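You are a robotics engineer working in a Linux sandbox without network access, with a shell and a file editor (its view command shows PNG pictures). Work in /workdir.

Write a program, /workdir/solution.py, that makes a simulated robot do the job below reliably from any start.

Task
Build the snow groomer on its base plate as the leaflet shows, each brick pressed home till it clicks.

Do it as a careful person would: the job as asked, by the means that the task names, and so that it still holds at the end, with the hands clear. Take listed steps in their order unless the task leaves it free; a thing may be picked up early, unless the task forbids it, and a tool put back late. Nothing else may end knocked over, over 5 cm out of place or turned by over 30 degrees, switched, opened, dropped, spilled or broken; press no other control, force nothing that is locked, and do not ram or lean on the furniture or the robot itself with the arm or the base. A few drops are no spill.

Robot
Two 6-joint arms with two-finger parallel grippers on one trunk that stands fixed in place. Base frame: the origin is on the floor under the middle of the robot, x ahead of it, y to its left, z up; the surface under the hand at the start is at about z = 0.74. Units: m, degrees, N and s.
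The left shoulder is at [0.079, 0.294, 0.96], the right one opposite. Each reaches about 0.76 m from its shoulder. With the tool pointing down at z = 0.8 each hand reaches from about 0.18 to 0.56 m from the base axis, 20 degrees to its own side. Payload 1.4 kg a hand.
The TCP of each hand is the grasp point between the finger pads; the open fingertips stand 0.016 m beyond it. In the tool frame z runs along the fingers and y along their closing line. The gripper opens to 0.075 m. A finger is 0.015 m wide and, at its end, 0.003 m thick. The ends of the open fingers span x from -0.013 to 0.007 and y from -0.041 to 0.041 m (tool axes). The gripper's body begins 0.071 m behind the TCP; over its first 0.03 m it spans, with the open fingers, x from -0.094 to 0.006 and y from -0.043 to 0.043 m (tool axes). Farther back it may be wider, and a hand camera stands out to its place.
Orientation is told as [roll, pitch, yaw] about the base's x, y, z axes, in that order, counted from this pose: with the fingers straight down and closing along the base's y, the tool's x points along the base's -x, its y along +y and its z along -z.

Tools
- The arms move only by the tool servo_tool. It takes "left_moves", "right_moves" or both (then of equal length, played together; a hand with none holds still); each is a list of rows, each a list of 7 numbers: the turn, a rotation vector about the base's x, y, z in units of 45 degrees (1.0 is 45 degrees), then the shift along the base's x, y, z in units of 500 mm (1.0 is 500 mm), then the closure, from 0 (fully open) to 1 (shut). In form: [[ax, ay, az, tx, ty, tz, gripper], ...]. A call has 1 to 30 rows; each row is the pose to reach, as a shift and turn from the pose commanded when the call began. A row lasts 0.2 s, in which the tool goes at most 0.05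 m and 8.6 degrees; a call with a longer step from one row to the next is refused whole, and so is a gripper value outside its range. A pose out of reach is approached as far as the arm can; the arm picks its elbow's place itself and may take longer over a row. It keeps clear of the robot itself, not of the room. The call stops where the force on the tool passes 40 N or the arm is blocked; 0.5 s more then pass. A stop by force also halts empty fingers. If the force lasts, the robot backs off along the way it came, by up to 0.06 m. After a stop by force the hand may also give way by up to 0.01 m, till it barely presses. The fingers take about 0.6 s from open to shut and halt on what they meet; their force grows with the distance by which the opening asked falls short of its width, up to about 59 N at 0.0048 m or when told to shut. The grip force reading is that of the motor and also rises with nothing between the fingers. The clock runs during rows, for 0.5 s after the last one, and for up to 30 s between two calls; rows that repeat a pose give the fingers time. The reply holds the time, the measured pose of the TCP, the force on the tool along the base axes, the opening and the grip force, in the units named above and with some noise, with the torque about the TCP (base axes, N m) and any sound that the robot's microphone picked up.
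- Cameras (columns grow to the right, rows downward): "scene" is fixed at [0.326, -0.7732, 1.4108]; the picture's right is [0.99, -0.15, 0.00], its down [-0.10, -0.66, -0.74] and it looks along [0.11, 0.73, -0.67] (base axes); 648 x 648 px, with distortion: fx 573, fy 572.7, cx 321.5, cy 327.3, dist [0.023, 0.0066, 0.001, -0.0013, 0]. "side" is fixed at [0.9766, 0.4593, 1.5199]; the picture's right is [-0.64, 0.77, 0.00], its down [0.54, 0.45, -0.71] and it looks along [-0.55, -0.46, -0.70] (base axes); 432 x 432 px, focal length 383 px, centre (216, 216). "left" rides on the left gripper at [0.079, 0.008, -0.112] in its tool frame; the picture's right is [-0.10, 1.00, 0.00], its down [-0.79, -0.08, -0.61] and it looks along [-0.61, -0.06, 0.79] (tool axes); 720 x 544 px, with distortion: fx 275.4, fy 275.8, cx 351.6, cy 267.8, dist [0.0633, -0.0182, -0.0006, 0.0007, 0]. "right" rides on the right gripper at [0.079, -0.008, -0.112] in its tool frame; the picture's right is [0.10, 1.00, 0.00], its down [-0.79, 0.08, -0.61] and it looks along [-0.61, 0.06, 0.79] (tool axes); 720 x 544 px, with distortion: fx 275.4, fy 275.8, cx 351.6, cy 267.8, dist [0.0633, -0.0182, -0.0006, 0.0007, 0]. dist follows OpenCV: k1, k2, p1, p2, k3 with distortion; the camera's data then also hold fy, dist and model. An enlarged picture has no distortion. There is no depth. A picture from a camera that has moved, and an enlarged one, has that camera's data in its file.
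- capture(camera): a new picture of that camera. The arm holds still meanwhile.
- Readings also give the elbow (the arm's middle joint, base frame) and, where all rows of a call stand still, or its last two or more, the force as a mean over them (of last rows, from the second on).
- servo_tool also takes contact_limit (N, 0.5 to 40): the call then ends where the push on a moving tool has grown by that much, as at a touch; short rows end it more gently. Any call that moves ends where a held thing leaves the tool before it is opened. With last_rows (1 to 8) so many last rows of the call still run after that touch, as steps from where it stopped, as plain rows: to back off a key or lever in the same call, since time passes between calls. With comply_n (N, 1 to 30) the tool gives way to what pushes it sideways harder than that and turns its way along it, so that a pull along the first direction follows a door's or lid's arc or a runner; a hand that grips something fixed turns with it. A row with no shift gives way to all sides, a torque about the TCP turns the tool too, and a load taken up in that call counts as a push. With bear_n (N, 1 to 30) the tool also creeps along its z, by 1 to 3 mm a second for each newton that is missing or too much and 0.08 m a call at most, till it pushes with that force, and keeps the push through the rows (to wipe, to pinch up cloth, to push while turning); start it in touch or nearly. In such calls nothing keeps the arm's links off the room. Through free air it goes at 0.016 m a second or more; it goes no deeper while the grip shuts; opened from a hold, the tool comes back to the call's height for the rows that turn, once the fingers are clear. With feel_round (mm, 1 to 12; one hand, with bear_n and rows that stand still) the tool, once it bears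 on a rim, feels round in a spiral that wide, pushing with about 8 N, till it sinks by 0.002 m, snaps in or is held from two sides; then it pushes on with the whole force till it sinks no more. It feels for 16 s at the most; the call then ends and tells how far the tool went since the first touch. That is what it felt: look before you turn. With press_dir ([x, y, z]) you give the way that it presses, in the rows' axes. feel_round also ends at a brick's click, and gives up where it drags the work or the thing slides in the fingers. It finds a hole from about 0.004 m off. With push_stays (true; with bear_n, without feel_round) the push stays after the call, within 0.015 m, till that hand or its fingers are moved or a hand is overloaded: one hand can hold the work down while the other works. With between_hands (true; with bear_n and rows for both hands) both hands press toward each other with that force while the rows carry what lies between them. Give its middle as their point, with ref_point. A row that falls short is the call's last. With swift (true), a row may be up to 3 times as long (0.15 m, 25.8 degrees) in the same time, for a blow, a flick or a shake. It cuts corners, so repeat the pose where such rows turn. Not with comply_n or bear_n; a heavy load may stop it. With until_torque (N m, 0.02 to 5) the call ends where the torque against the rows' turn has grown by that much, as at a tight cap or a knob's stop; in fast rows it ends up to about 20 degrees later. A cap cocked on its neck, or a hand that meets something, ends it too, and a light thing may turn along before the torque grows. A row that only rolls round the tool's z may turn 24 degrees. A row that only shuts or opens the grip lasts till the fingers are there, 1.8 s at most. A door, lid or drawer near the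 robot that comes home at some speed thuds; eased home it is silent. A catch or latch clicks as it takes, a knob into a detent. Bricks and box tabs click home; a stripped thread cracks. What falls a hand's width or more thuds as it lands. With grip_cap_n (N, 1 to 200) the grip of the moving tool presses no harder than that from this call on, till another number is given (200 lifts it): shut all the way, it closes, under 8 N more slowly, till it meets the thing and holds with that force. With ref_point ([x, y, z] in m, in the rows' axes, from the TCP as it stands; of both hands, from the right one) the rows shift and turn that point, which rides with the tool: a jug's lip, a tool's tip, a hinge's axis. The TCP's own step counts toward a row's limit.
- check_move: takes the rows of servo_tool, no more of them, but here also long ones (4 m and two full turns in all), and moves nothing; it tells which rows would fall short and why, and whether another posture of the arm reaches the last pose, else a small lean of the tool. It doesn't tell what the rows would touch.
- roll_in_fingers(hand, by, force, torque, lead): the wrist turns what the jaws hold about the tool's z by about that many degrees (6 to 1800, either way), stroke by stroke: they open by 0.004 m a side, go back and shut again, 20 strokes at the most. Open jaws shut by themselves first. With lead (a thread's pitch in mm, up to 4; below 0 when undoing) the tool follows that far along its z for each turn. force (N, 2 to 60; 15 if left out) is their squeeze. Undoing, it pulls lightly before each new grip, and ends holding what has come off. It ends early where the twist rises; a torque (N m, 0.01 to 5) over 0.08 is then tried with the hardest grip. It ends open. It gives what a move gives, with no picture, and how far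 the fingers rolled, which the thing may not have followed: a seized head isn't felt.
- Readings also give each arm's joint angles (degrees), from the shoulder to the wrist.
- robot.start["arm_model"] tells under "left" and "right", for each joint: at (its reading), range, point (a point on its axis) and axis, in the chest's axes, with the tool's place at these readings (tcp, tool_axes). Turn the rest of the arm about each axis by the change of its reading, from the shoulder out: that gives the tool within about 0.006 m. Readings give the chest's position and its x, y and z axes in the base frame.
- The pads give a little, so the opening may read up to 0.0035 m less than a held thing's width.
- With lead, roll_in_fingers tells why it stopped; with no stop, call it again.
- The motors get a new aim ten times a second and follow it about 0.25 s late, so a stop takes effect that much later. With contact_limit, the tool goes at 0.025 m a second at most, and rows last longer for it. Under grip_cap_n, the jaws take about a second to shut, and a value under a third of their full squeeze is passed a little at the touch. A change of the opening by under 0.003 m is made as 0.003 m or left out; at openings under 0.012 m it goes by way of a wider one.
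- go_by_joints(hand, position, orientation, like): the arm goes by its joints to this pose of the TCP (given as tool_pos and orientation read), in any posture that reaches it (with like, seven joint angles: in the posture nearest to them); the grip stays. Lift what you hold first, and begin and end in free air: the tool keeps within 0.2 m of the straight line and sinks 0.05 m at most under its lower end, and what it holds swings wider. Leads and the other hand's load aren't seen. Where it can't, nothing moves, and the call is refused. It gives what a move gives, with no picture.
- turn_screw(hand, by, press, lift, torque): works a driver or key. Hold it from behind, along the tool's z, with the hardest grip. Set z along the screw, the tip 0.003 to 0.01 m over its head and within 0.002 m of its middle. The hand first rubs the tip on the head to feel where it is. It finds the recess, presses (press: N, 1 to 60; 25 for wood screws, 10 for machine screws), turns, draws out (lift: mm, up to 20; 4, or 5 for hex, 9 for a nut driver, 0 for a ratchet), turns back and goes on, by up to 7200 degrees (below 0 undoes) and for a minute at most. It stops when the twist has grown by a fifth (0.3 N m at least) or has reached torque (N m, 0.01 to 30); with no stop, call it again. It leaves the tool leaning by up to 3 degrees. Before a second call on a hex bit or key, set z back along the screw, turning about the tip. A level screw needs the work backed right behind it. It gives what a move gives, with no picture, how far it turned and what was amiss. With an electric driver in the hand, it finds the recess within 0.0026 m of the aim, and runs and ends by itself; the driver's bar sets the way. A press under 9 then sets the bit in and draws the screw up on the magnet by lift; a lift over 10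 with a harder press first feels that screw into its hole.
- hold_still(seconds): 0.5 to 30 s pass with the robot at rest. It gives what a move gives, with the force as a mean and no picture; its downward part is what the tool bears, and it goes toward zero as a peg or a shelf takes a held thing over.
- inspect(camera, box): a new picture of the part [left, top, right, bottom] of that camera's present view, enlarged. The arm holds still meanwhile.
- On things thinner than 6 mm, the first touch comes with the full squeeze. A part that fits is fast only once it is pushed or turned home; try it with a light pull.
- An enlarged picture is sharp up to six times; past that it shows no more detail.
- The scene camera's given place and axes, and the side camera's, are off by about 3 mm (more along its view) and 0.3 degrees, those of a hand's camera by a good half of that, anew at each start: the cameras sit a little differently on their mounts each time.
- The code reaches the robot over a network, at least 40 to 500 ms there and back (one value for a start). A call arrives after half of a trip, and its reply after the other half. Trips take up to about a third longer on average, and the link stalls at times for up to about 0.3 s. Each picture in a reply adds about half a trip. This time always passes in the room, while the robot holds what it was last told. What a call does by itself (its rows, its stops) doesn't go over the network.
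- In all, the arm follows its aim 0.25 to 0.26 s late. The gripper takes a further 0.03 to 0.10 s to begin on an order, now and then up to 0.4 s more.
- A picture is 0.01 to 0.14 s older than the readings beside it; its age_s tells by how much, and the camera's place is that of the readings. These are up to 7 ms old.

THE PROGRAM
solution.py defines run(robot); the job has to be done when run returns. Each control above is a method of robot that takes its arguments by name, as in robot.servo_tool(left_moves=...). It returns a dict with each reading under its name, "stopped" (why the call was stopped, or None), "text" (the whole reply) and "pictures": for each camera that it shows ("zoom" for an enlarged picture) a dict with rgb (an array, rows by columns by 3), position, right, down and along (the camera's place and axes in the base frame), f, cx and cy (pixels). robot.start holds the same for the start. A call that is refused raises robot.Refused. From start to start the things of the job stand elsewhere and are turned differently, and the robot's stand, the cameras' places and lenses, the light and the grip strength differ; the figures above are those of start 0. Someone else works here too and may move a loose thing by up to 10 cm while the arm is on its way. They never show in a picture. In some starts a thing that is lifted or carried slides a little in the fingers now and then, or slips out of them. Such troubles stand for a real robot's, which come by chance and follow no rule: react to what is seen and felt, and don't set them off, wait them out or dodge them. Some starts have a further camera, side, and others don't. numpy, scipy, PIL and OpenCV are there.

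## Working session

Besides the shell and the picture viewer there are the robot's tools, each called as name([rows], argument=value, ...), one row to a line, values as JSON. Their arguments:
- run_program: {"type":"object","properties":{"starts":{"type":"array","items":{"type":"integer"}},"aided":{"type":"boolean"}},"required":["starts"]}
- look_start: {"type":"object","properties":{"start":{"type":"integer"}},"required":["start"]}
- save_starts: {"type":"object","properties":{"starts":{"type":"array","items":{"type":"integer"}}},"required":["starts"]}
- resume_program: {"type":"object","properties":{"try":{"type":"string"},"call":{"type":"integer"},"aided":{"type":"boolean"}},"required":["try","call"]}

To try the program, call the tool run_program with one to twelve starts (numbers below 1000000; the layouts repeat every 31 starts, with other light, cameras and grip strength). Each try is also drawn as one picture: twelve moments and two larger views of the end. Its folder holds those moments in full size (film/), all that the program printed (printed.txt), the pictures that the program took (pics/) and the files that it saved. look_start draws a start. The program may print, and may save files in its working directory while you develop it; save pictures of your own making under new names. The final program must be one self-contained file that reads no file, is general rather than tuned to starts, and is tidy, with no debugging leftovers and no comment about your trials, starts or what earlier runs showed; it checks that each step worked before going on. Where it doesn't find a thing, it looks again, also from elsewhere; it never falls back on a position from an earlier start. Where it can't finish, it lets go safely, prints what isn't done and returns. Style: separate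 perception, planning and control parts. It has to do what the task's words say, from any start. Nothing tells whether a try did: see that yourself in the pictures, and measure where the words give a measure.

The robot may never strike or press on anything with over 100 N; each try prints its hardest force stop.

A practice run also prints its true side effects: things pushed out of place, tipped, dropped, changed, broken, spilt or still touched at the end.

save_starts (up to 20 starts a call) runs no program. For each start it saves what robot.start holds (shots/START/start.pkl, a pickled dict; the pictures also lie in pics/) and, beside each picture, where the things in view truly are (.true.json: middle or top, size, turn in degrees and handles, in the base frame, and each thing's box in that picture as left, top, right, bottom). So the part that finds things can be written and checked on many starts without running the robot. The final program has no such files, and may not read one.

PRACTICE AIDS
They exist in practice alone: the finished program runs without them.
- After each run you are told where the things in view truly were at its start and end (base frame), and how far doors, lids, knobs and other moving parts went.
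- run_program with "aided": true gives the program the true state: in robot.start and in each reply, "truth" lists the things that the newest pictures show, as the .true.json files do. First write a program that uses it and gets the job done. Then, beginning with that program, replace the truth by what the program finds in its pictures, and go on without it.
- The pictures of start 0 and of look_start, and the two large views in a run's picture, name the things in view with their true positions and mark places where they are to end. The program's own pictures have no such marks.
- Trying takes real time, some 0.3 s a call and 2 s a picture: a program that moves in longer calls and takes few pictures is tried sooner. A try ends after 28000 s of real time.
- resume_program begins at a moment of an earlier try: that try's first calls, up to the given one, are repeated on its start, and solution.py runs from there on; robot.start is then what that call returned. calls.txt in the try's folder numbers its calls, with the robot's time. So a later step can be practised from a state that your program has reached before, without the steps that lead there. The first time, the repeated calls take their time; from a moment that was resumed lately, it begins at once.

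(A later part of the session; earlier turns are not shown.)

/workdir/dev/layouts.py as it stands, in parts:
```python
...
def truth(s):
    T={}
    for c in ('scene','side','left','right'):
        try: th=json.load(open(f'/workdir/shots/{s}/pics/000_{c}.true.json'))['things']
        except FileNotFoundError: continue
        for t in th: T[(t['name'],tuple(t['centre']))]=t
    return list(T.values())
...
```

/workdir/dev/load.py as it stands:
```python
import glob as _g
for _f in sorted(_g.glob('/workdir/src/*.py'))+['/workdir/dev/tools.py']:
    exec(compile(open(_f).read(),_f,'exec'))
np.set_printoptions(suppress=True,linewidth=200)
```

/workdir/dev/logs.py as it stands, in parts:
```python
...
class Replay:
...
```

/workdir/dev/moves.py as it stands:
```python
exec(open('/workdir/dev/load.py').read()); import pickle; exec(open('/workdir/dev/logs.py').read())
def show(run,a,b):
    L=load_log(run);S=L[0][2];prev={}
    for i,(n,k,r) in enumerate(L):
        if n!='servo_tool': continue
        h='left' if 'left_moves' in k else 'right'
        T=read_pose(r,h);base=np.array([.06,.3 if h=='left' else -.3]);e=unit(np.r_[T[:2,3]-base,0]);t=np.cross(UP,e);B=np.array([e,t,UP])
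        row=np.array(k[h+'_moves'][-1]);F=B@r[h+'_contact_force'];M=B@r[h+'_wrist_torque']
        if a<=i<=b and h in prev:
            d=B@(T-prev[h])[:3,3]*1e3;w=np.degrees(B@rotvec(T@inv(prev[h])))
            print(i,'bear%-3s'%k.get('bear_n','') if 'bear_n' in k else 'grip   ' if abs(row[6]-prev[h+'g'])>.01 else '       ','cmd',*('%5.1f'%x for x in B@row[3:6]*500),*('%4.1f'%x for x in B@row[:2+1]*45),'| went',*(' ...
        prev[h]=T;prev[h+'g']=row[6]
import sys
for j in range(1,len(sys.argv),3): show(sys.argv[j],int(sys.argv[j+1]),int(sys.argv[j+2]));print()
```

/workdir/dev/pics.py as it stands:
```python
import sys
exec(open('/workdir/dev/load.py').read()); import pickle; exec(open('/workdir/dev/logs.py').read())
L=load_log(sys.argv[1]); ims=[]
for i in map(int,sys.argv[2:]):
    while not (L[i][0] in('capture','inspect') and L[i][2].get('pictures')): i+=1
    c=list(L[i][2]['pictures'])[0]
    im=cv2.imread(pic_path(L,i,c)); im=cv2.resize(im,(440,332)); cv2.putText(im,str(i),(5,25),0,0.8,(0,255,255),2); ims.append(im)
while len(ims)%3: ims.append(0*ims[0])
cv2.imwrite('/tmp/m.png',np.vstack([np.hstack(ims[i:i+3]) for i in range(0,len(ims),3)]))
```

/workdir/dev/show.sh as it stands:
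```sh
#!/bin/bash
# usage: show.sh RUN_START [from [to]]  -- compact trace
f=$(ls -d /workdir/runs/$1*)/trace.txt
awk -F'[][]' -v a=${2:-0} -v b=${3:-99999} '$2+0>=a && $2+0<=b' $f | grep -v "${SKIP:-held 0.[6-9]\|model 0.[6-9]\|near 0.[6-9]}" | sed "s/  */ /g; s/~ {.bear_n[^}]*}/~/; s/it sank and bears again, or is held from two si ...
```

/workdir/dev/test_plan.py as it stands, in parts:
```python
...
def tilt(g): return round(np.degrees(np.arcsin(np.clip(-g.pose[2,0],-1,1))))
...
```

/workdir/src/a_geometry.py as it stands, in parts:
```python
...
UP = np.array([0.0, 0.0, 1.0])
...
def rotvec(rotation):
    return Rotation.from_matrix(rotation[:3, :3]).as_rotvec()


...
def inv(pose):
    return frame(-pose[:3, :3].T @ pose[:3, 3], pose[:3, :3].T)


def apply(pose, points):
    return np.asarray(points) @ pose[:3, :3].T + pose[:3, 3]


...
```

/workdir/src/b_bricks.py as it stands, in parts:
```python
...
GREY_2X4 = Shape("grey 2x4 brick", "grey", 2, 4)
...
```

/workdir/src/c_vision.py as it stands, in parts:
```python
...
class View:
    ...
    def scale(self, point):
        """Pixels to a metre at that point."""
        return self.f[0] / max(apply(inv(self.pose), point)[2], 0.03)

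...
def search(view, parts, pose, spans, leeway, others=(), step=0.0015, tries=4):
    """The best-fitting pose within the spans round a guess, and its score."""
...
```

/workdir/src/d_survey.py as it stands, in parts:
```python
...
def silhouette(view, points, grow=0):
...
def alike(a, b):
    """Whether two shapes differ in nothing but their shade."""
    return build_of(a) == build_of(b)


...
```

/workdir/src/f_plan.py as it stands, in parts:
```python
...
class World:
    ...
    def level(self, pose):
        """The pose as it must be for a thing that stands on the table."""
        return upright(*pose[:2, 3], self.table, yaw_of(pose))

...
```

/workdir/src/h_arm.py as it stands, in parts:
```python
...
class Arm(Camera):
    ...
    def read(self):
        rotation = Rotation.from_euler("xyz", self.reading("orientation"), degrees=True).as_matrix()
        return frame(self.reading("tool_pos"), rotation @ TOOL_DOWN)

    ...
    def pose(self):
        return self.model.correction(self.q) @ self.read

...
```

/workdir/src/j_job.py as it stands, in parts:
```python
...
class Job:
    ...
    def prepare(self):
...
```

run_program(starts=[3,26], aided=true)

```text
start 3: the program ran to its end; ended at 217 s after 171 calls; force stops 0; side effects: none; picture: runs/020_start3/film.png
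truly, at the start (base frame, m): light blue base plate middle [0.432, -0.115, 0.745], turned 111.0 degrees; yellow two-by-four sloped brick middle [0.612, -0.445, 0.752], turned -164.0 degrees; grey two-by-four brick middle [0.34, 0.2, 0.752], turned -97.0 degrees; black two-by-two sloped brick middle [0.42, -0.413, 0.752], turned 24.0 degrees; black two-by-two sloped brick middle [0.378, -0.336, 0.752], turned 153.0 degrees; black two-by-four brick middle [0.581, -0.1, 0.752], turned -30.0 degrees; black two-by-four brick middle [0.57, 0.118, 0.752], turned 30.0 degrees; red two-by-six brick middle [0.623, 0.234, 0.752], turned -84.0 degrees; yellow one-by-two brick middle [0.39, 0.063, 0.752], turned -9.0 degrees; yellow one-by-two brick middle [0.353, 0.129, 0.752], turned 162.0 degrees; red two-by-six brick middle [0.63, -0.328, 0.752], turned -32.0 degrees; white two-by-four brick middle [0.328, 0.306, 0.752], turned -121.0 degrees; red two-by-four sloped brick middle [0.385, -0.495, 0.752], turned 133.0 degrees; red two-by-four building plate middle [0.497, -0.573, 0.745], turned -70.0 degrees; orange round brick middle [0.397, 0.265, 0.752], turned 77.0 degrees; grey round brick middle [0.292, -0.086, 0.752], turned 132.0 degrees
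truly, at the end (base frame, m): light blue base plate middle [0.432, -0.115, 0.745], turned 111.0 degrees; yellow two-by-four sloped brick middle [0.612, -0.445, 0.752], turned -164.0 degrees; grey two-by-four brick middle [0.34, 0.2, 0.752], turned -97.0 degrees; black two-by-two sloped brick middle [0.42, -0.413, 0.752], turned 24.0 degrees; black two-by-two sloped brick middle [0.378, -0.336, 0.752], turned 153.0 degrees; black two-by-four brick middle [0.581, -0.1, 0.752], turned -30.0 degrees; black two-by-four brick middle [0.57, 0.118, 0.752], turned 30.0 degrees; red two-by-six brick middle [0.623, 0.234, 0.752], turned -84.0 degrees; yellow one-by-two brick middle [0.39, 0.063, 0.752], turned -9.0 degrees; yellow one-by-two brick middle [0.353, 0.129, 0.752], turned 162.0 degrees; red two-by-six brick middle [0.63, -0.328, 0.752], turned -32.0 degrees; white two-by-four brick middle [0.328, 0.306, 0.752], turned -121.0 degrees; red two-by-four sloped brick middle [0.385, -0.495, 0.752], turned 133.0 degrees; red two-by-four building plate middle [0.497, -0.573, 0.745], turned -70.0 degrees; orange round brick middle [0.397, 0.265, 0.752], turned 77.0 degrees; grey round brick middle [0.292, -0.086, 0.752], turned 132.0 degrees

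start 26: the program ran to its end; ended at 230 s after 170 calls; force stops 0; side effects: none; picture: runs/020_start26/film.png
truly, at the start (base frame, m): light blue base plate middle [0.444, -0.087, 0.745], turned -5.0 degrees; yellow two-by-four sloped brick middle [0.485, -0.546, 0.752], turned 26.0 degrees; grey two-by-four brick middle [0.54, 0.107, 0.752], turned 24.0 degrees; black two-by-two sloped brick middle [0.527, -0.26, 0.752], turned 154.0 degrees; black two-by-two sloped brick middle [0.415, -0.491, 0.752], turned -1.0 degrees; black two-by-four brick middle [0.603, -0.223, 0.752], turned -6.0 degrees; black two-by-four brick middle [0.67, -0.085, 0.752], turned 12.0 degrees; red two-by-six brick middle [0.675, 0.273, 0.752], turned 52.0 degrees; yellow one-by-two brick middle [0.399, 0.226, 0.752], turned 62.0 degrees; yellow one-by-two brick middle [0.487, 0.018, 0.752], turned 148.0 degrees; red two-by-six brick middle [0.491, -0.424, 0.752], turned 53.0 degrees; white two-by-four brick middle [0.422, 0.095, 0.752], turned -103.0 degrees; red two-by-four sloped brick middle [0.397, -0.219, 0.752], turned 124.0 degrees; red two-by-four building plate middle [0.585, -0.45, 0.745], turned 168.0 degrees; orange round brick middle [0.596, 0.014, 0.752], turned -31.0 degrees; grey round brick middle [0.356, 0.048, 0.752], turned -148.0 degrees
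truly, at the end (base frame, m): light blue base plate middle [0.444, -0.087, 0.745], turned -5.0 degrees; yellow two-by-four sloped brick middle [0.485, -0.546, 0.752], turned 26.0 degrees; grey two-by-four brick middle [0.54, 0.107, 0.752], turned 24.0 degrees; black two-by-two sloped brick middle [0.527, -0.26, 0.752], turned 154.0 degrees; black two-by-two sloped brick middle [0.415, -0.491, 0.752], turned -1.0 degrees; black two-by-four brick middle [0.603, -0.223, 0.752], turned -6.0 degrees; black two-by-four brick middle [0.67, -0.085, 0.752], turned 12.0 degrees; red two-by-six brick middle [0.675, 0.273, 0.752], turned 52.0 degrees; yellow one-by-two brick middle [0.399, 0.226, 0.752], turned 62.0 degrees; yellow one-by-two brick middle [0.487, 0.018, 0.752], turned 148.0 degrees; red two-by-six brick middle [0.491, -0.424, 0.752], turned 53.0 degrees; white two-by-four brick middle [0.422, 0.095, 0.752], turned -103.0 degrees; red two-by-four sloped brick middle [0.397, -0.219, 0.752], turned 124.0 degrees; red two-by-four building plate middle [0.585, -0.45, 0.745], turned 168.0 degrees; orange round brick middle [0.596, 0.014, 0.752], turned -31.0 degrees; grey round brick middle [0.356, 0.048, 0.752], turned -148.0 degrees
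```

```bash
cd /workdir && grep -v "model 0" runs/020_start3/trace.txt | sed 's/  */ /g; s/\[ /[/g' | cut -c1-100 | head -56
```

```text
[13] spot [0.49 -0.23 0.73880134] 0.15420765220961052
[23] 0 0 0 F [-0.1 -1.2 4.6] true [0. 0. 0.] [0. 0. 0.] 0.85
[25] 0 0 15 F [2.3 0.4 22.6] true [-0. 0. -0.] [-0. -0. 0.] 0.85
[27] 0 0 30 F [-1.2 0.5 32.7] true [-0. 0. -0.] [-0.1 -0. 0.1] 0.85
[29] 0 0 30e F [-5.3 0.2 34.6] true [-0.1 0. -0. ] [-0.1 -0.1 0.1] 0.85
[31] 0 0 30t F [-1.6 -3.9 32.6] true [-0. -0.1 -0. ] [0.2 -0.1 0.1] 0.84
[33] 0 0 30 F [-1.8 -0.3 32.9] true [-0.1 0. -0. ] [0.1 -0.2 0.1] 0.85
[35] 0 0 15 F [-0.9 -0.4 21. ] true [-0. -0. 0.] [0. -0.1 0.1] 0.85
[37] 0 0 0 F [1.3 0.3 5.1] true [0. 0. -0.] [0. 0.1 0.1] 0.85
[50] 75 0 0 F [-1.5 0.3 5.5] true [0. 0. 0.] [0. 0. 0.] 0.84
[52] 75 0 15 F [-2.6 0.7 22.8] true [0. 0.1 -0.1] [-0.2 0.1 0. ] 0.84
[54] 75 0 30 F [0.2 0.5 34. ] true [-0.1 0.1 -0. ] [-0.2 -0.2 0. ] 0.83
[56] 75 0 30e F [-7.3 -0.6 35.2] true [-0.2 0.2 -0.2] [-0.2 -0.5 0. ] 0.84
[58] 75 0 30t F [-1.9 -3.5 32.8] true [-0.1 0.1 -0. ] [-0.1 -0.3 0. ] 0.84
[60] 75 0 30 F [0.4 -0.5 33.8] true [-0.1 0.1 0. ] [-0.2 -0.4 0. ] 0.84
[62] 75 0 15 F [-0.1 0.2 22.5] true [0. 0.1 0.1] [-0.4 0. 0.1] 0.84
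[64] 75 0 0 F [1.5 0.6 7.1] true [-0. 0.2 -0.1] [-0.4 0. 0.1] 0.84
[76] -75 0 0 F [-1.4 0. 3.8] true [0. 0. 0.] [0. 0. 0.] 0.85
[78] -75 0 15 F [-1.7 -0.2 21.5] true [-0.1 -0.1 -0. ] [0.3 -0.3 -0.1] 0.85
[80] -75 0 30 F [-2.1 0. 29.5] true [-0.1 -0.1 -0. ] [0.3 -0.4 -0.1] 0.85
[82] -75 0 30e F [-6.4 0.2 30.5] true [-0.2 -0.1 -0.1] [0.4 -0.6 -0.1] 0.85
[84] -75 0 30t F [-0.1 -4.4 32.1] true [-0.2 -0.2 -0. ] [0.5 -0.7 -0.1] 0.85
[86] -75 0 30 F [-2.3 -0.7 31. ] true [-0.1 -0.1 -0. ] [0.4 -0.3 -0.1] 0.85
[88] -75 0 15 F [-2.3 -0.5 20.1] true [-0.1 -0.1 0. ] [0.5 -0.3 -0.1] 0.85
[90] -75 0 0 F [2.5 0.3 3.5] true [-0. -0.1 0. ] [0.5 -0.2 -0.2] 0.85
[102] 0 25 0 F [-2. -0.7 3.3] true [0. 0. 0.] [0. 0. 0.] 0.84
[104] 0 25 15 F [-2.5 -0.7 20.1] true [-0.1 0.1 -0.1] [-0.1 -0.3 0.2] 0.82
[106] 0 25 30 F [0.8 -0.1 30. ] true [-0.1 0.1 -0.1] [-0.2 -0.4 0.2] 0.81
[108] 0 25 30e F [-5.2 -0.2 29. ] true [-0.2 0.1 -0.1] [-0.2 -0.6 0.2] 0.85
[110] 0 25 30t F [-1.5 -3.6 31. ] true [-0.1 -0. -0.1] [0.1 -0.3 0.2] 0.82
[112] 0 25 30 F [-2. -0.1 28.1] true [-0.1 0. -0.1] [0. -0.5 0.2] 0.84
[114] 0 25 15 F [-1.6 -0.1 20.8] true [-3.1 -1.5 7.2] [0.9 -5.5 -0.5] 0.50
[116] 0 25 0 F [-4.3 -1.1 3.2] true [-4.7 -2.1 11.5] [0.7 -7.2 -0.8] 0.45
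[128] 50 15 0 F [-0.9 -0.9 3.4] true [0. 0. 0.] [0. 0. 0.] 0.81
[130] 50 15 15 F [-1.4 -0.2 21.4] true [-0. 0. -0.1] [-0. -0. -0.] 0.80
[132] 50 15 30 F [-1.4 0.4 31. ] true [-0.1 0. -0.1] [-0.1 -0.2 -0. ] 0.80
[134] 50 15 30e F [-7.1 0.2 32.7] true [-0.1 0. -0.1] [-0.1 -0.3 -0. ] 0.81
[136] 50 15 30t F [0.2 -3.4 31.1] true [-0.1 -0. -0.1] [0.2 -0.3 -0.1] 0.81
[138] 50 15 30 F [-1.2 -1.4 32. ] true [-0.1 0. -0. ] [-0.1 -0.4 -0.1] 0.81
[140] 50 15 15 F [-0.5 0.5 22.7] true [-0. -0. -0.7] [0.7 -0. -0. ] 0.61
[142] 50 15 0 F [-1. -0.4 4.3] true [0. 0.1 -1. ] [0.7 0.3 -0. ] 0.63
[154] -50 -10 0 F [-2.7 1.7 3.6] true [0. 0. 0.] [0. 0. 0.] 0.88
[156] -50 -10 15 F [1.7 -0.8 20.3] true [0. -0. -0.] [0.1 0. -0.2] 0.88
[158] -50 -10 30 F [-0.6 0.3 32.4] true [-0.1 -0. -0.1] [0.1 -0.3 -0.2] 0.88
[160] -50 -10 30e F [-3.9 -0.5 33.5] true [-0.1 -0. -0.1] [0.1 -0.3 -0.2] 0.87
[162] -50 -10 30t F [-0.3 -3.2 31.8] true [-0.1 -0.1 -0. ] [0.5 -0.2 -0.3] 0.88
[164] -50 -10 30 F [-1.4 0.7 31.6] true [-0.1 -0.1 -0.1] [0.5 -0.4 -0.4] 0.88
[166] -50 -10 15 F [0.8 -2. 20.2] true [0. -0.1 -0. ] [0.5 0.1 -0.4] 0.88
[168] -50 -10 0 F [-3.8 0.5 1.8] true [0.1 -0.2 0. ] [0.6 0.1 -0.6] 0.88
[171] END cpu 28 MB 231
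```

```bash
cd /workdir
cat > /tmp/a.py <<'E'
exec(open('/workdir/dev/load.py').read()); import pickle
X=[];Y=[];Z=[]
for s in (3,26):
    for o in pickle.load(open('/workdir/runs/020_start%d/comp.pkl'%s,'rb')):
        r0=o['rec'][0];row=[]
        for r,q in zip(o['rec'][1:],o['qs'][1:]):
            row.append(r['F'][2]-r0['F'][2])
            if r['sc']<.75: continue
            F=-(r['F'][2]-r0['F'][2])*UP
            if r['label'] in('30e','30t'): continue
            tau=o['J'].T@np.r_[F,np.cross(o['tip'],F)]
            a=o['plate']@r['true'];b=o['plate']@r0['true'];dtrue=np.linalg.solve(o['J'],np.r_[(a-b)[:3,3],rotvec(a@inv(b))])
            X.append(tau);Y.append(q-o['qs'][0]-dtrue);Z.append(r['lead']-dtrue)
        print(s,o['spin'],o['tilt'],np.round(row,1))
X,Y,Z=map(np.array,(X,Y,Z))
for j in (1,2,3,4):
    c=(X[:,j]@Y[:,j])/(X[:,j]@X[:,j]);t=(X[:,j]@Z[:,j])/(X[:,j]@X[:,j])
    print(j,'flex K %.0f'%(1/c),'res deg %.2f of %.2f'%(np.degrees((Y[:,j]-c*X[:,j]).std()),np.degrees(abs(Y[:,j]).max())),'total K %.1f'%(1/t))
E
python3 /tmp/a.py
```

```text
3 0 0 [18.  28.1 30.  28.  28.3 16.4  0.5]
3 75 0 [17.3 28.5 29.7 27.3 28.3 17.   1.6]
3 -75 0 [17.7 25.7 26.7 28.3 27.2 16.3 -0.3]
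3 0 25 [16.8 26.7 25.7 27.7 24.8 17.5 -0.1]
3 50 15 [18.  27.6 29.3 27.7 28.6 19.3  0.9]
3 -50 -10 [16.7 28.8 29.9 28.2 28.  16.6 -1.8]
26 0 0 [16.  26.7 28.5 26.3 26.1 17.3 -1. ]
26 75 0 [18.  26.9 28.6 27.5 26.8 18.2 -0.1]
26 -75 0 [17.  27.2 27.6 26.5 25.8 18.   0.9]
26 0 25 [16.6 23.5 23.2 22.2 23.4 16.9  1.4]
26 50 15 [18.3 26.1 26.2 25.9 26.1 17.6  0.7]
26 -50 -10 [18.9 27.  29.7 27.1 27.8 17.3 -0.3]
1 flex K 713 res deg 0.21 of 1.17 total K 261.6
2 flex K 1222 res deg 0.13 of 0.45 total K 269.0
3 flex K 177 res deg 0.13 of 0.93 total K 11.6
4 flex K 121 res deg 0.09 of 0.71 total K 11.1
```

```bash
cd /workdir && W=125 SKIP=zzz dev/show.sh 019_start63 50 66 | tail -12; echo; W=125 dev/show.sh 019_start63 160 180 | tail -14; echo;  W=125 dev/show.sh 019_start63 236 256 | tail -12; python3 dev/pics.py 019_start63 62 172 175 215 250 252
```

```text
[51] SHADE black [ 0.64 -0.38] -0.99 -1.1 -1.1 -1.1 -0.9 -0.9 -0.4
[51] SHADE black [ 0.41 -0.2 ] 0.07 -0.6 -0.3 0.4 0.5
[51] SHADE grey [0.54 0.21] 0.26 0.3
[51] SHADE white [0.62 0.12] 0.62 0.5 0.6 0.6
[51] STEP relay orange round brick left 0/32 cost 3.3 from [0.516 0.113] to [0.43 0.21] t=102
[53] near 0.86 -0.3 -3.5 -3.3 0.1 0.2 0.0
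[55] near 0.84 -0.1 -0.6 -0.2 0.0 -0.1 0.0
[57] shut 30.6 -1.5 0.0 1.9 0.1 0.1 -0.2
[59] held 0.76 1.7 0.7 1.3 -0.4 -0.3 -0.1
[62] ~ {'contact_limit': 10} contact
[63] ~ {'contact_limit': 18} contact
[64] MISHAP something is in the way of the orange round brick

[163] shut 62.7 -0.8 -0.0 0.6 -0.0 -0.3 0.1
[168] E -1.0 1.0 24.7 -0.5 0.2 0.1 off 1.43 s 0.73 0.79 F -3.2 -2.0 0.0
[170] E -1.5 -1.2 6.2 -0.7 -0.6 0.6 off 2.15 s 0.73 0.76 F -1.6 -1.9 0.2
[172] E 0.6 -0.6 3.7 0.0 -0.3 0.1 off 0.90 s 0.74 0.74 F 4.8 3.2 -0.3
[173] bear 30 comp=2 F 0.9 1.8 29.3 dt 3.9
[174] E -15.5 -0.5 3.6 -0.0 1.0 0.2 off 15.56 s 0.73 0.77 F 0.9 1.8 29.3
[175] model 0.21 -0.0 -0.0 -0.0 -0.0 -0.1 0.0
[175] MISHAP the base plate isn't where it was
[176] bear 30 comp=2 F 2.5 1.6 29.1 dt 5.5
[177] bear 4 comp=1 F 1.1 1.9 6.9 dt 2.3
[180] seat 3.6
[180] DONE short 1 q [39. 59. 55. 67. 91. -4.]

[236] STEP BUILD yellow 2x4 slope right 0/64 cost 0.7 from [ 0.55 -0.211] to [0.08 0. ] t=451
[242] shut 62.7 -1.3 0.2 -1.3 0.5 -0.0 0.2
[247] E 0.3 -0.9 23.7 -0.2 0.5 0.1 off 1.04 s 0.73 0.78 F 0.2 -0.6 0.7
[249] E 0.0 -0.8 5.5 -0.1 -0.0 0.3 off 0.87 s 0.74 0.77 F -4.3 -3.9 0.3
[250] bear 30 F 1.8 2.5 29.7 dt 3.9
[251] E -16.3 -0.9 3.7 0.1 0.2 0.5 off 16.51 s 0.71 0.78 F 1.8 2.5 29.7
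[252] model 0.20 0.1 0.0 0.0 0.1 -0.1 -0.0
[252] MISHAP the base plate isn't where it was
[253] bear 30 F 0.7 1.2 30.6 dt 5.6
[254] bear 4 comp=1 F -2.7 -2.0 5.2 dt 2.2
```

View /tmp/m.png

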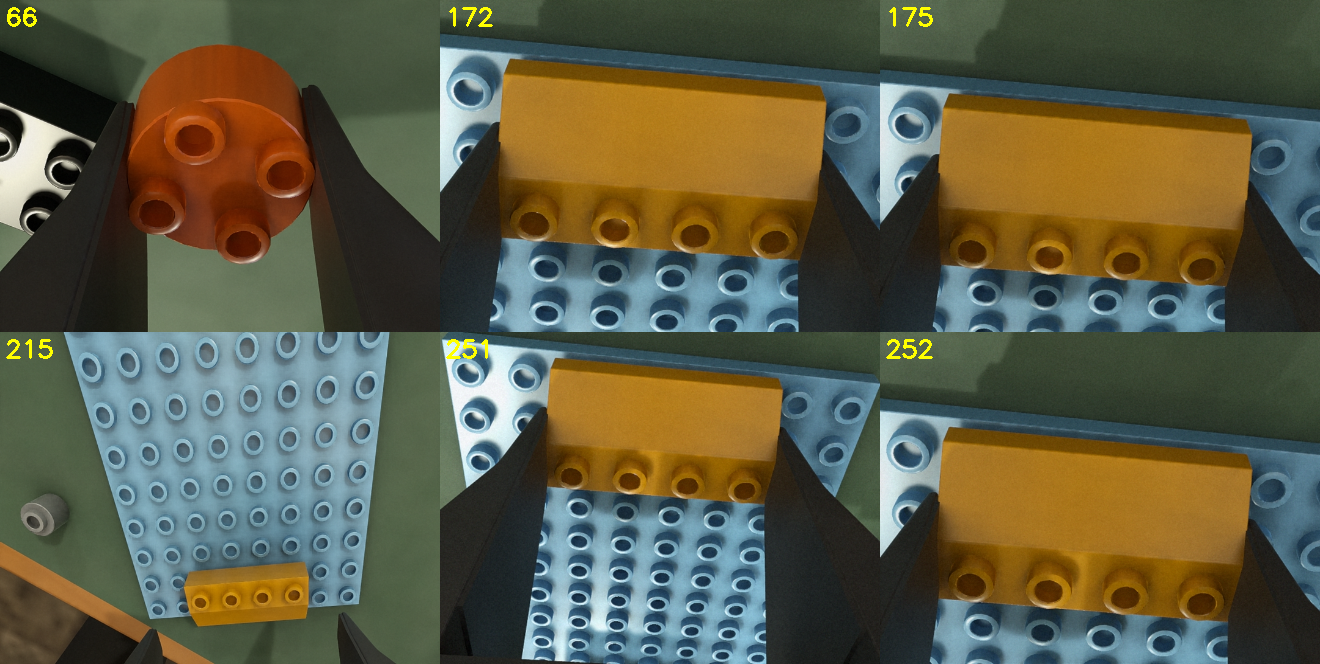

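```bash
cd /workdir && python3 dev/moves.py 019_start63 60 65 | cut -c1-150; cat > /tmp/sh.py <<'E'
import sys
exec(open('/workdir/dev/load.py').read()); import pickle; exec(open('/workdir/dev/logs.py').read()); sys.path.insert(0,'/workdir/dev'); from layouts import truth
s=int(sys.argv[2]);T=[t for t in truth(s%31) if 'two-by-four brick' in t['name']]
OUT=[];_s=shade_of
def shade_of(view,colours,shape,pose):
    r=_s(view,colours,shape,pose)
    if alike(shape,GREY_2X4):
        t=min(T,key=lambda t:np.linalg.norm(t['centre'][:2]-pose[:2,3]))
        if np.linalg.norm(t['centre'][:2]-pose[:2,3])<.025:
            whole=silhouette(view,apply(pose,(shape.corners-[0,0,.0096])*.85+[0,0,.0096]));top=silhouette(view,apply(pose,shape.corners[shape.corners[:,2]>.018]*1.02))
            ring=silhouette(view,apply(pose,shape.outline),0.02*view.scale(pose[:3,3]))&colours.mat
            g=np.percentile(colours.level[ring],70) if ring.any() else colours.mat_level
            side=whole&~top
            OUT.append((s,t['name'][:4],round(t['centre'][0],2),view.scale(pose[:3,3])/1000,r,*(np.percentile(colours.level[whole],[10,25,50,75])-g),np.median(colours.level[side])-g if side.sum()>10 else np.nan))
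    return r
R=Replay(sys.argv[1]+'_start%d'%s,70)
try: Job(R).prepare()
except (R.End,AssertionError) as e: print(s,'ended',e)
pickle.dump(OUT,open('/tmp/sh%d.pkl'%s,'wb'))
E
for s in 62 63 64 65 66 67 68 69; do python3 /tmp/sh.py 019 $s & done; wait; for s in 36 37 40 53; do python3 /tmp/sh.py 018 $s & done; wait; nproc; python3 - <<'E'
import pickle,glob,numpy as np
np.set_printoptions(suppress=True,linewidth=200,precision=2)
D=sum((pickle.load(open(f,'rb')) for f in sorted(glob.glob('/tmp/sh[0-9]*.pkl'))),[])
for c in('blac','grey','whit'):
    A=np.array([d[3:] for d in D if d[1]==c]);print(c,len(A))
    for j,n in enumerate('scale top p10 p25 p50 p75 side'.split()): 
        if j: print('  ',n,np.nanpercentile(A[:,j],[0,5,25,50,75,95,100]))
E
```

```text
60         cmd -106.2  77.2   3.7  0.5 -0.3 -10.5 | went -107.6  78.7   6.6  0.7 -0.4 -9.9 | F   0.6   0.3   0.9 -0.00  0.01  0.00 
62         cmd   2.2  -1.3 -33.3 -0.1  0.1 -0.5 | went   2.3  -0.8 -13.1 -0.3  0.1 -0.4 | F   3.6   1.2   2.5 -0.02 -0.01 -0.03 
63         cmd  -0.1  -0.5 -20.2  0.1 -0.1 -0.1 | went  -0.1  -0.3  -0.3 -0.1  0.0 -0.1 | F   1.2   1.1   5.5 -0.07 -0.06 -0.02 
64         cmd  -0.5  -0.0  30.0 -0.0  0.0 -0.0 | went  -1.1   0.6  26.2  0.3 -0.0 -0.2 | F  -1.7  -0.2  -0.7 -0.01 -0.00  0.02 
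65         cmd -44.3  55.5 -16.7  0.1 -0.2  0.2 | went -44.7  56.8 -12.8  0.2 -0.2  0.1 | F  -1.0   0.2   0.7  0.01  0.02 -0.04 

2
blac 175
   top [-1.27 -1.13 -1.02 -0.88 -0.58 -0.    0.25]
   p10 [-1.87 -1.82 -1.73 -1.65 -1.54 -1.26 -0.8 ]
   p25 [-1.77 -1.73 -1.62 -1.51 -1.32 -0.77 -0.52]
   p50 [-1.64 -1.53 -1.28 -1.14 -0.91 -0.27 -0.  ]
   p75 [-1.35 -1.2  -1.02 -0.86 -0.58  0.11  0.32]
   side [-1.78 -1.73 -1.63 -1.57 -1.47 -1.27 -0.49]
grey 36
   top [-0.16 -0.03  0.19  0.24  0.29  0.39  0.43]
   p10 [-0.89 -0.83 -0.68 -0.56 -0.46 -0.05  0.03]
   p25 [-0.77 -0.71 -0.48 -0.33 -0.21  0.14  0.2 ]
   p50 [-0.48 -0.46 -0.14  0.07  0.2   0.34  0.38]
   p75 [-0.28 -0.15  0.21  0.27  0.32  0.44  0.49]
   side [-0.87 -0.79 -0.66 -0.5  -0.39 -0.17 -0.11]
whit 63
   top [0.01 0.52 0.59 0.65 0.71 0.76 0.83]
   p10 [-0.36 -0.21 -0.08  0.05  0.2   0.5   0.57]
   p25 [-0.12 -0.    0.13  0.26  0.46  0.63  0.7 ]
   p50 [0.12 0.24 0.46 0.55 0.66 0.73 0.8 ]
   p75 [0.22 0.53 0.62 0.69 0.74 0.79 0.86]
   side [-0.37 -0.21 -0.04  0.07  0.18  0.45  0.56]
```

```bash
cd /workdir && rm -rf bak/src_ctx5 && cp -r src bak/src_ctx5 && mkdir -p data && cat > dev/collect.py <<'E'
# replays a run with its own solution.py and stores the arguments of the plate fits
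import sys,pickle,os
run=sys.argv[1];src=open('/workdir/runs/%s/solution.py'%run).read().split('# ---- dev-only tracing')[0]
exec(src);exec(open('/workdir/dev/logs.py').read())
R=Replay(run,int(sys.argv[2]) if len(sys.argv)>2 else None);OUT=[];_f=fit_model
def fit_model(view,parts,guesses,others=(),span=.006):
    r=_f(view,parts,guesses,others,span)
    OUT.append(dict(run=run,i=R.i,pose=view.pose,blockers=view.blockers,parts=[(s.name,p) for s,p in parts],guesses=list(guesses),others=[(s.name,p) for s,p in others],span=span,fit=r[0],score=r[1],who=sys._getframe(2).f_code.co_name))
    return r
try: Job(R).run()
except (R.End,AssertionError) as e: print(run,'ended',R.i,e)
pickle.dump(OUT,open('/workdir/data/fits_%s.pkl'%run,'wb'));print(run,len(OUT))
E
(for s in 62 63 64; do python3 dev/collect.py 019_start$s $([ $s = 64 ] && echo 200); done > /tmp/c1.txt 2>&1 &) ; (for s in 65 67 69; do python3 dev/collect.py 019_start$s $([ $s = 69 ] && echo 445; [ $s = 67 ] && echo 800); done > /tmp/c2.txt 2>&1 &) ; cat dev/test_plan.py
```

```text
exec(open('/workdir/dev/load.py').read())
import sys,time;sys.path.insert(0,'/workdir/dev');import layouts
def setup(s,seed=0):
    d=layouts.start(s);rng=np.random.default_rng(seed+s);arms=[]
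    for n in('left','right'):
        m=ArmModel(Kinematics(d['arm_model'][n],np.array(d['chest position'])),np.eye(4));m.values=rng.normal(size=15)*ArmModel.SPREAD*.8;m.name=n;arms.append(m)
    w=World()
    for k,p in map(true_pose,layouts.truth(s)):
        if k is BASE_PLATE:w.plate=p
        else:w.loose.append(Brick(k,p))
    for c in d['pictures']:
        if c in('scene','side'):
            v=View(d['pictures'][c]);w.mat.add(v,Colours(v,.74),.74)
    return arms,w
def tilt(g): return round(np.degrees(np.arcsin(np.clip(-g.pose[2,0],-1,1))))
def draw(w,site=None,k=500):
    im=cv2.cvtColor((np.minimum(w.mat.inset*4000,120)+60*w.mat.seen).astype(np.uint8),cv2.COLOR_GRAY2BGR);im=cv2.resize(im,None,fx=k*Mat.CELL,fy=k*Mat.CELL)
    for s,p in w.things()+([(BASE_PLATE,site)] if site is not None else []):
        P=((apply(p,s.corners)[:,:2]-WORK_AREA[0])*k)[:,::-1].astype(np.int32);cv2.polylines(im,[cv2.convexHull(P)],True,(0,0,255) if p is site else (0,255,255))
    return im[::-1,::-1]
if __name__=='__main__':
  ims=[]
  for s in map(int,sys.argv[1:]):
    arms,w=setup(s);P=Planner(arms,w);out=[];t=time.time();p0=w.plate
    for i in range(70):
        if not w.to_build():break
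        st=P.next_step()
        if i==0: ims.append(draw(w,P.site,330));t1=time.time()-t
        if st is None: out.append('STUCK %s'%w.to_build()[0].shape);break
        g=st.hold.grasp;tag='%s%d%s%s'%(st.hold.arm.name[0],tilt(g),'s'*bool(g.width==STUD_PAIR),'k'*(not np.allclose(g.pose,g.approach)))
        if st.brick is None: w.plate=st.goal;out.append('DRAG'+tag)
        elif st.seat: w.loose.remove(st.brick);w.built.append(st.seat);out.append('['+tag.upper()+']')
        else: st.brick.pose=st.goal;out.append(tag)
    print(s,'t %.0f/%.0f'%(t1,time.time()-t),'n',len(out),'site r %.2f moved %.2f %.0f'%(P.distance(w.plate[:3,3]),gap(p0,w.plate)[0],np.degrees(wrap(gap(p0,w.plate)[1],np.pi))),' '.join(out),flush=True)
  while len(ims)%3:ims.append(ims[0]*0)
  cv2.imwrite('view/a.png',np.vstack([np.hstack(ims[i:i+3]) for i in range(0,len(ims),3)]))
```

```bash
cd /workdir && cat > dev/capture.py <<'E'
import sys,re,glob,numpy as np
D=[];C=[]
for d in sorted(glob.glob('/workdir/runs/%s*'%sys.argv[1])):
    L=[l for l in open(d+'/trace.txt') if re.search(r'   E |bear \d|click|PUSH|STEP|TAMP',l)]
    for i,l in enumerate(L):
        E=lambda l:np.array(l.split('E ')[1].split()[:6]+[l.split('off ')[1].split()[0]],float)
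        if ' E ' in l and i+2<len(L) and E(l)[2]>3.8 and abs(float(l.split()[-1]))<3:
            n=L[i+1]
            if ('bear 30' in n or "'bear_n': 30" in n or 'PUSH' in n):
                nx=[x for x in L[i+1:i+5] if ' E ' in x or 'click' in x or 'STEP' in x][:2]
                ok='click' in nx[0] or (' E ' in nx[-1] and E(nx[-1])[2]<3)
                D.append((E(l)[6],E(l)[2],ok,*(E(nx[-1])[:2]-E(l)[:2] if not ok and ' E ' in nx[-1] else (np.nan,)*2)))
            elif ' E ' in n and int(n[1:n.index(']')])-int(l[1:l.index(']')])==2 and E(l)[2]<12: C.append((E(l)[6],E(n)[6]))
D=np.array(D,float);C=np.array(C)
for a,b in((0,.4),(.4,.6),(.6,.8),(.8,1),(1,1.3),(1.3,9)):
    k=(D[:,0]>=a)&(D[:,0]<b);print('off %.1f-%.1f n %d hit %.2f'%(a,b,k.sum(),D[k,2].mean()))
for a,b in((0,5.5),(5.5,7.5),(7.5,20)):
    k=(D[:,1]>=a)&(D[:,1]<b);print('z %.1f-%.1f n %d hit %.2f'%(a,b,k.sum(),D[k,2].mean()),'drift of misses',np.nanmedian(np.hypot(D[k,3],D[k,4])).round(2))
for a,b in((0,1.3),(1.3,2),(2,3),(3,20)):
    k=(C[:,0]>=a)&(C[:,0]<b);print('correct from %.1f-%.1f n %d ->'%(a,b,k.sum()),np.percentile(C[k,1],[25,50,75]).round(2))
E
python3 dev/capture.py 019
```

```text
Traceback (most recent call last):
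  File "/workdir/dev/capture.py", line 11, in <module>
    ok='click' in nx[0] or (' E ' in nx[-1] and E(nx[-1])[2]<3)
                  ~~^^^
IndexError: list index out of range
```

```bash
cd /workdir; wc -l src/*.py dev/*.py; cat dev/build.sh
```

```text
# Notes
## Leaflet (same 15 bricks in all 31 layouts). Plate 12 (u) x 8 (v), pitch 16 mm, brick 19.2 high, plates 6.4, studs ~4.2
step2: grey 2x4 u0-1 v2-5 L0; yellow slope 2x4 u10-11 v2-5 L0 (studs u=10, slopes to +u)
step3: black slope 2x2 u7-8 v1-2 and v5-6 L0 (studs u=7)
step4: black 2x4 u3-6 v1-2 and v5-6 L0
step5: yellow 1x2 u7 v1-2, v5-6 L1; red 2x6 u5-6 v1-6 L1
step6: red 2x6 u3-4 v1-6 L1
step7: white 2x4 u5-6 v2-5 L2
step8: red plate 2x4 u5-6 v2-5 L3; red slope 2x4 u3-4 v2-5 L2 (studs u=4, slopes to -u)
step9: grey round 1x1 u4 v2 L3; orange round 2x2 u5-6 v3-4 L3+1/3
shots/N/ hold start.pkl + truth for layouts 0..30
   157 src/a_geometry.py
   146 src/b_bricks.py
   256 src/c_vision.py
   259 src/d_survey.py
   116 src/e_calib.py
   198 src/f_plan.py
   422 src/g_grasps.py
   159 src/h_arm.py
   358 src/i_work.py
   225 src/j_job.py
    20 dev/capture.py
    12 dev/collect.py
    19 dev/layouts.py
     4 dev/load.py
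    26 dev/logs.py
    13 dev/mosaic.py
    14 dev/moves.py
     9 dev/pics.py
    10 dev/plot.py
    13 dev/rect.py
    17 dev/replay.py
    20 dev/sheet.py
    21 dev/stats.py
     2 dev/sub.py
    36 dev/test_plan.py
    16 dev/test_survey.py
    37 dev/tools.py
    55 dev/trace.py
     2 dev/x_feel.py
    33 dev/x_search.py
    10 dev/x_var.py
  2685 total
#!/bin/bash
# usage: build.sh [extra files...]   (src + extras -> solution.py)
cd /workdir; cat src/*.py "$@" > solution.py; python3 -m py_compile solution.py
```

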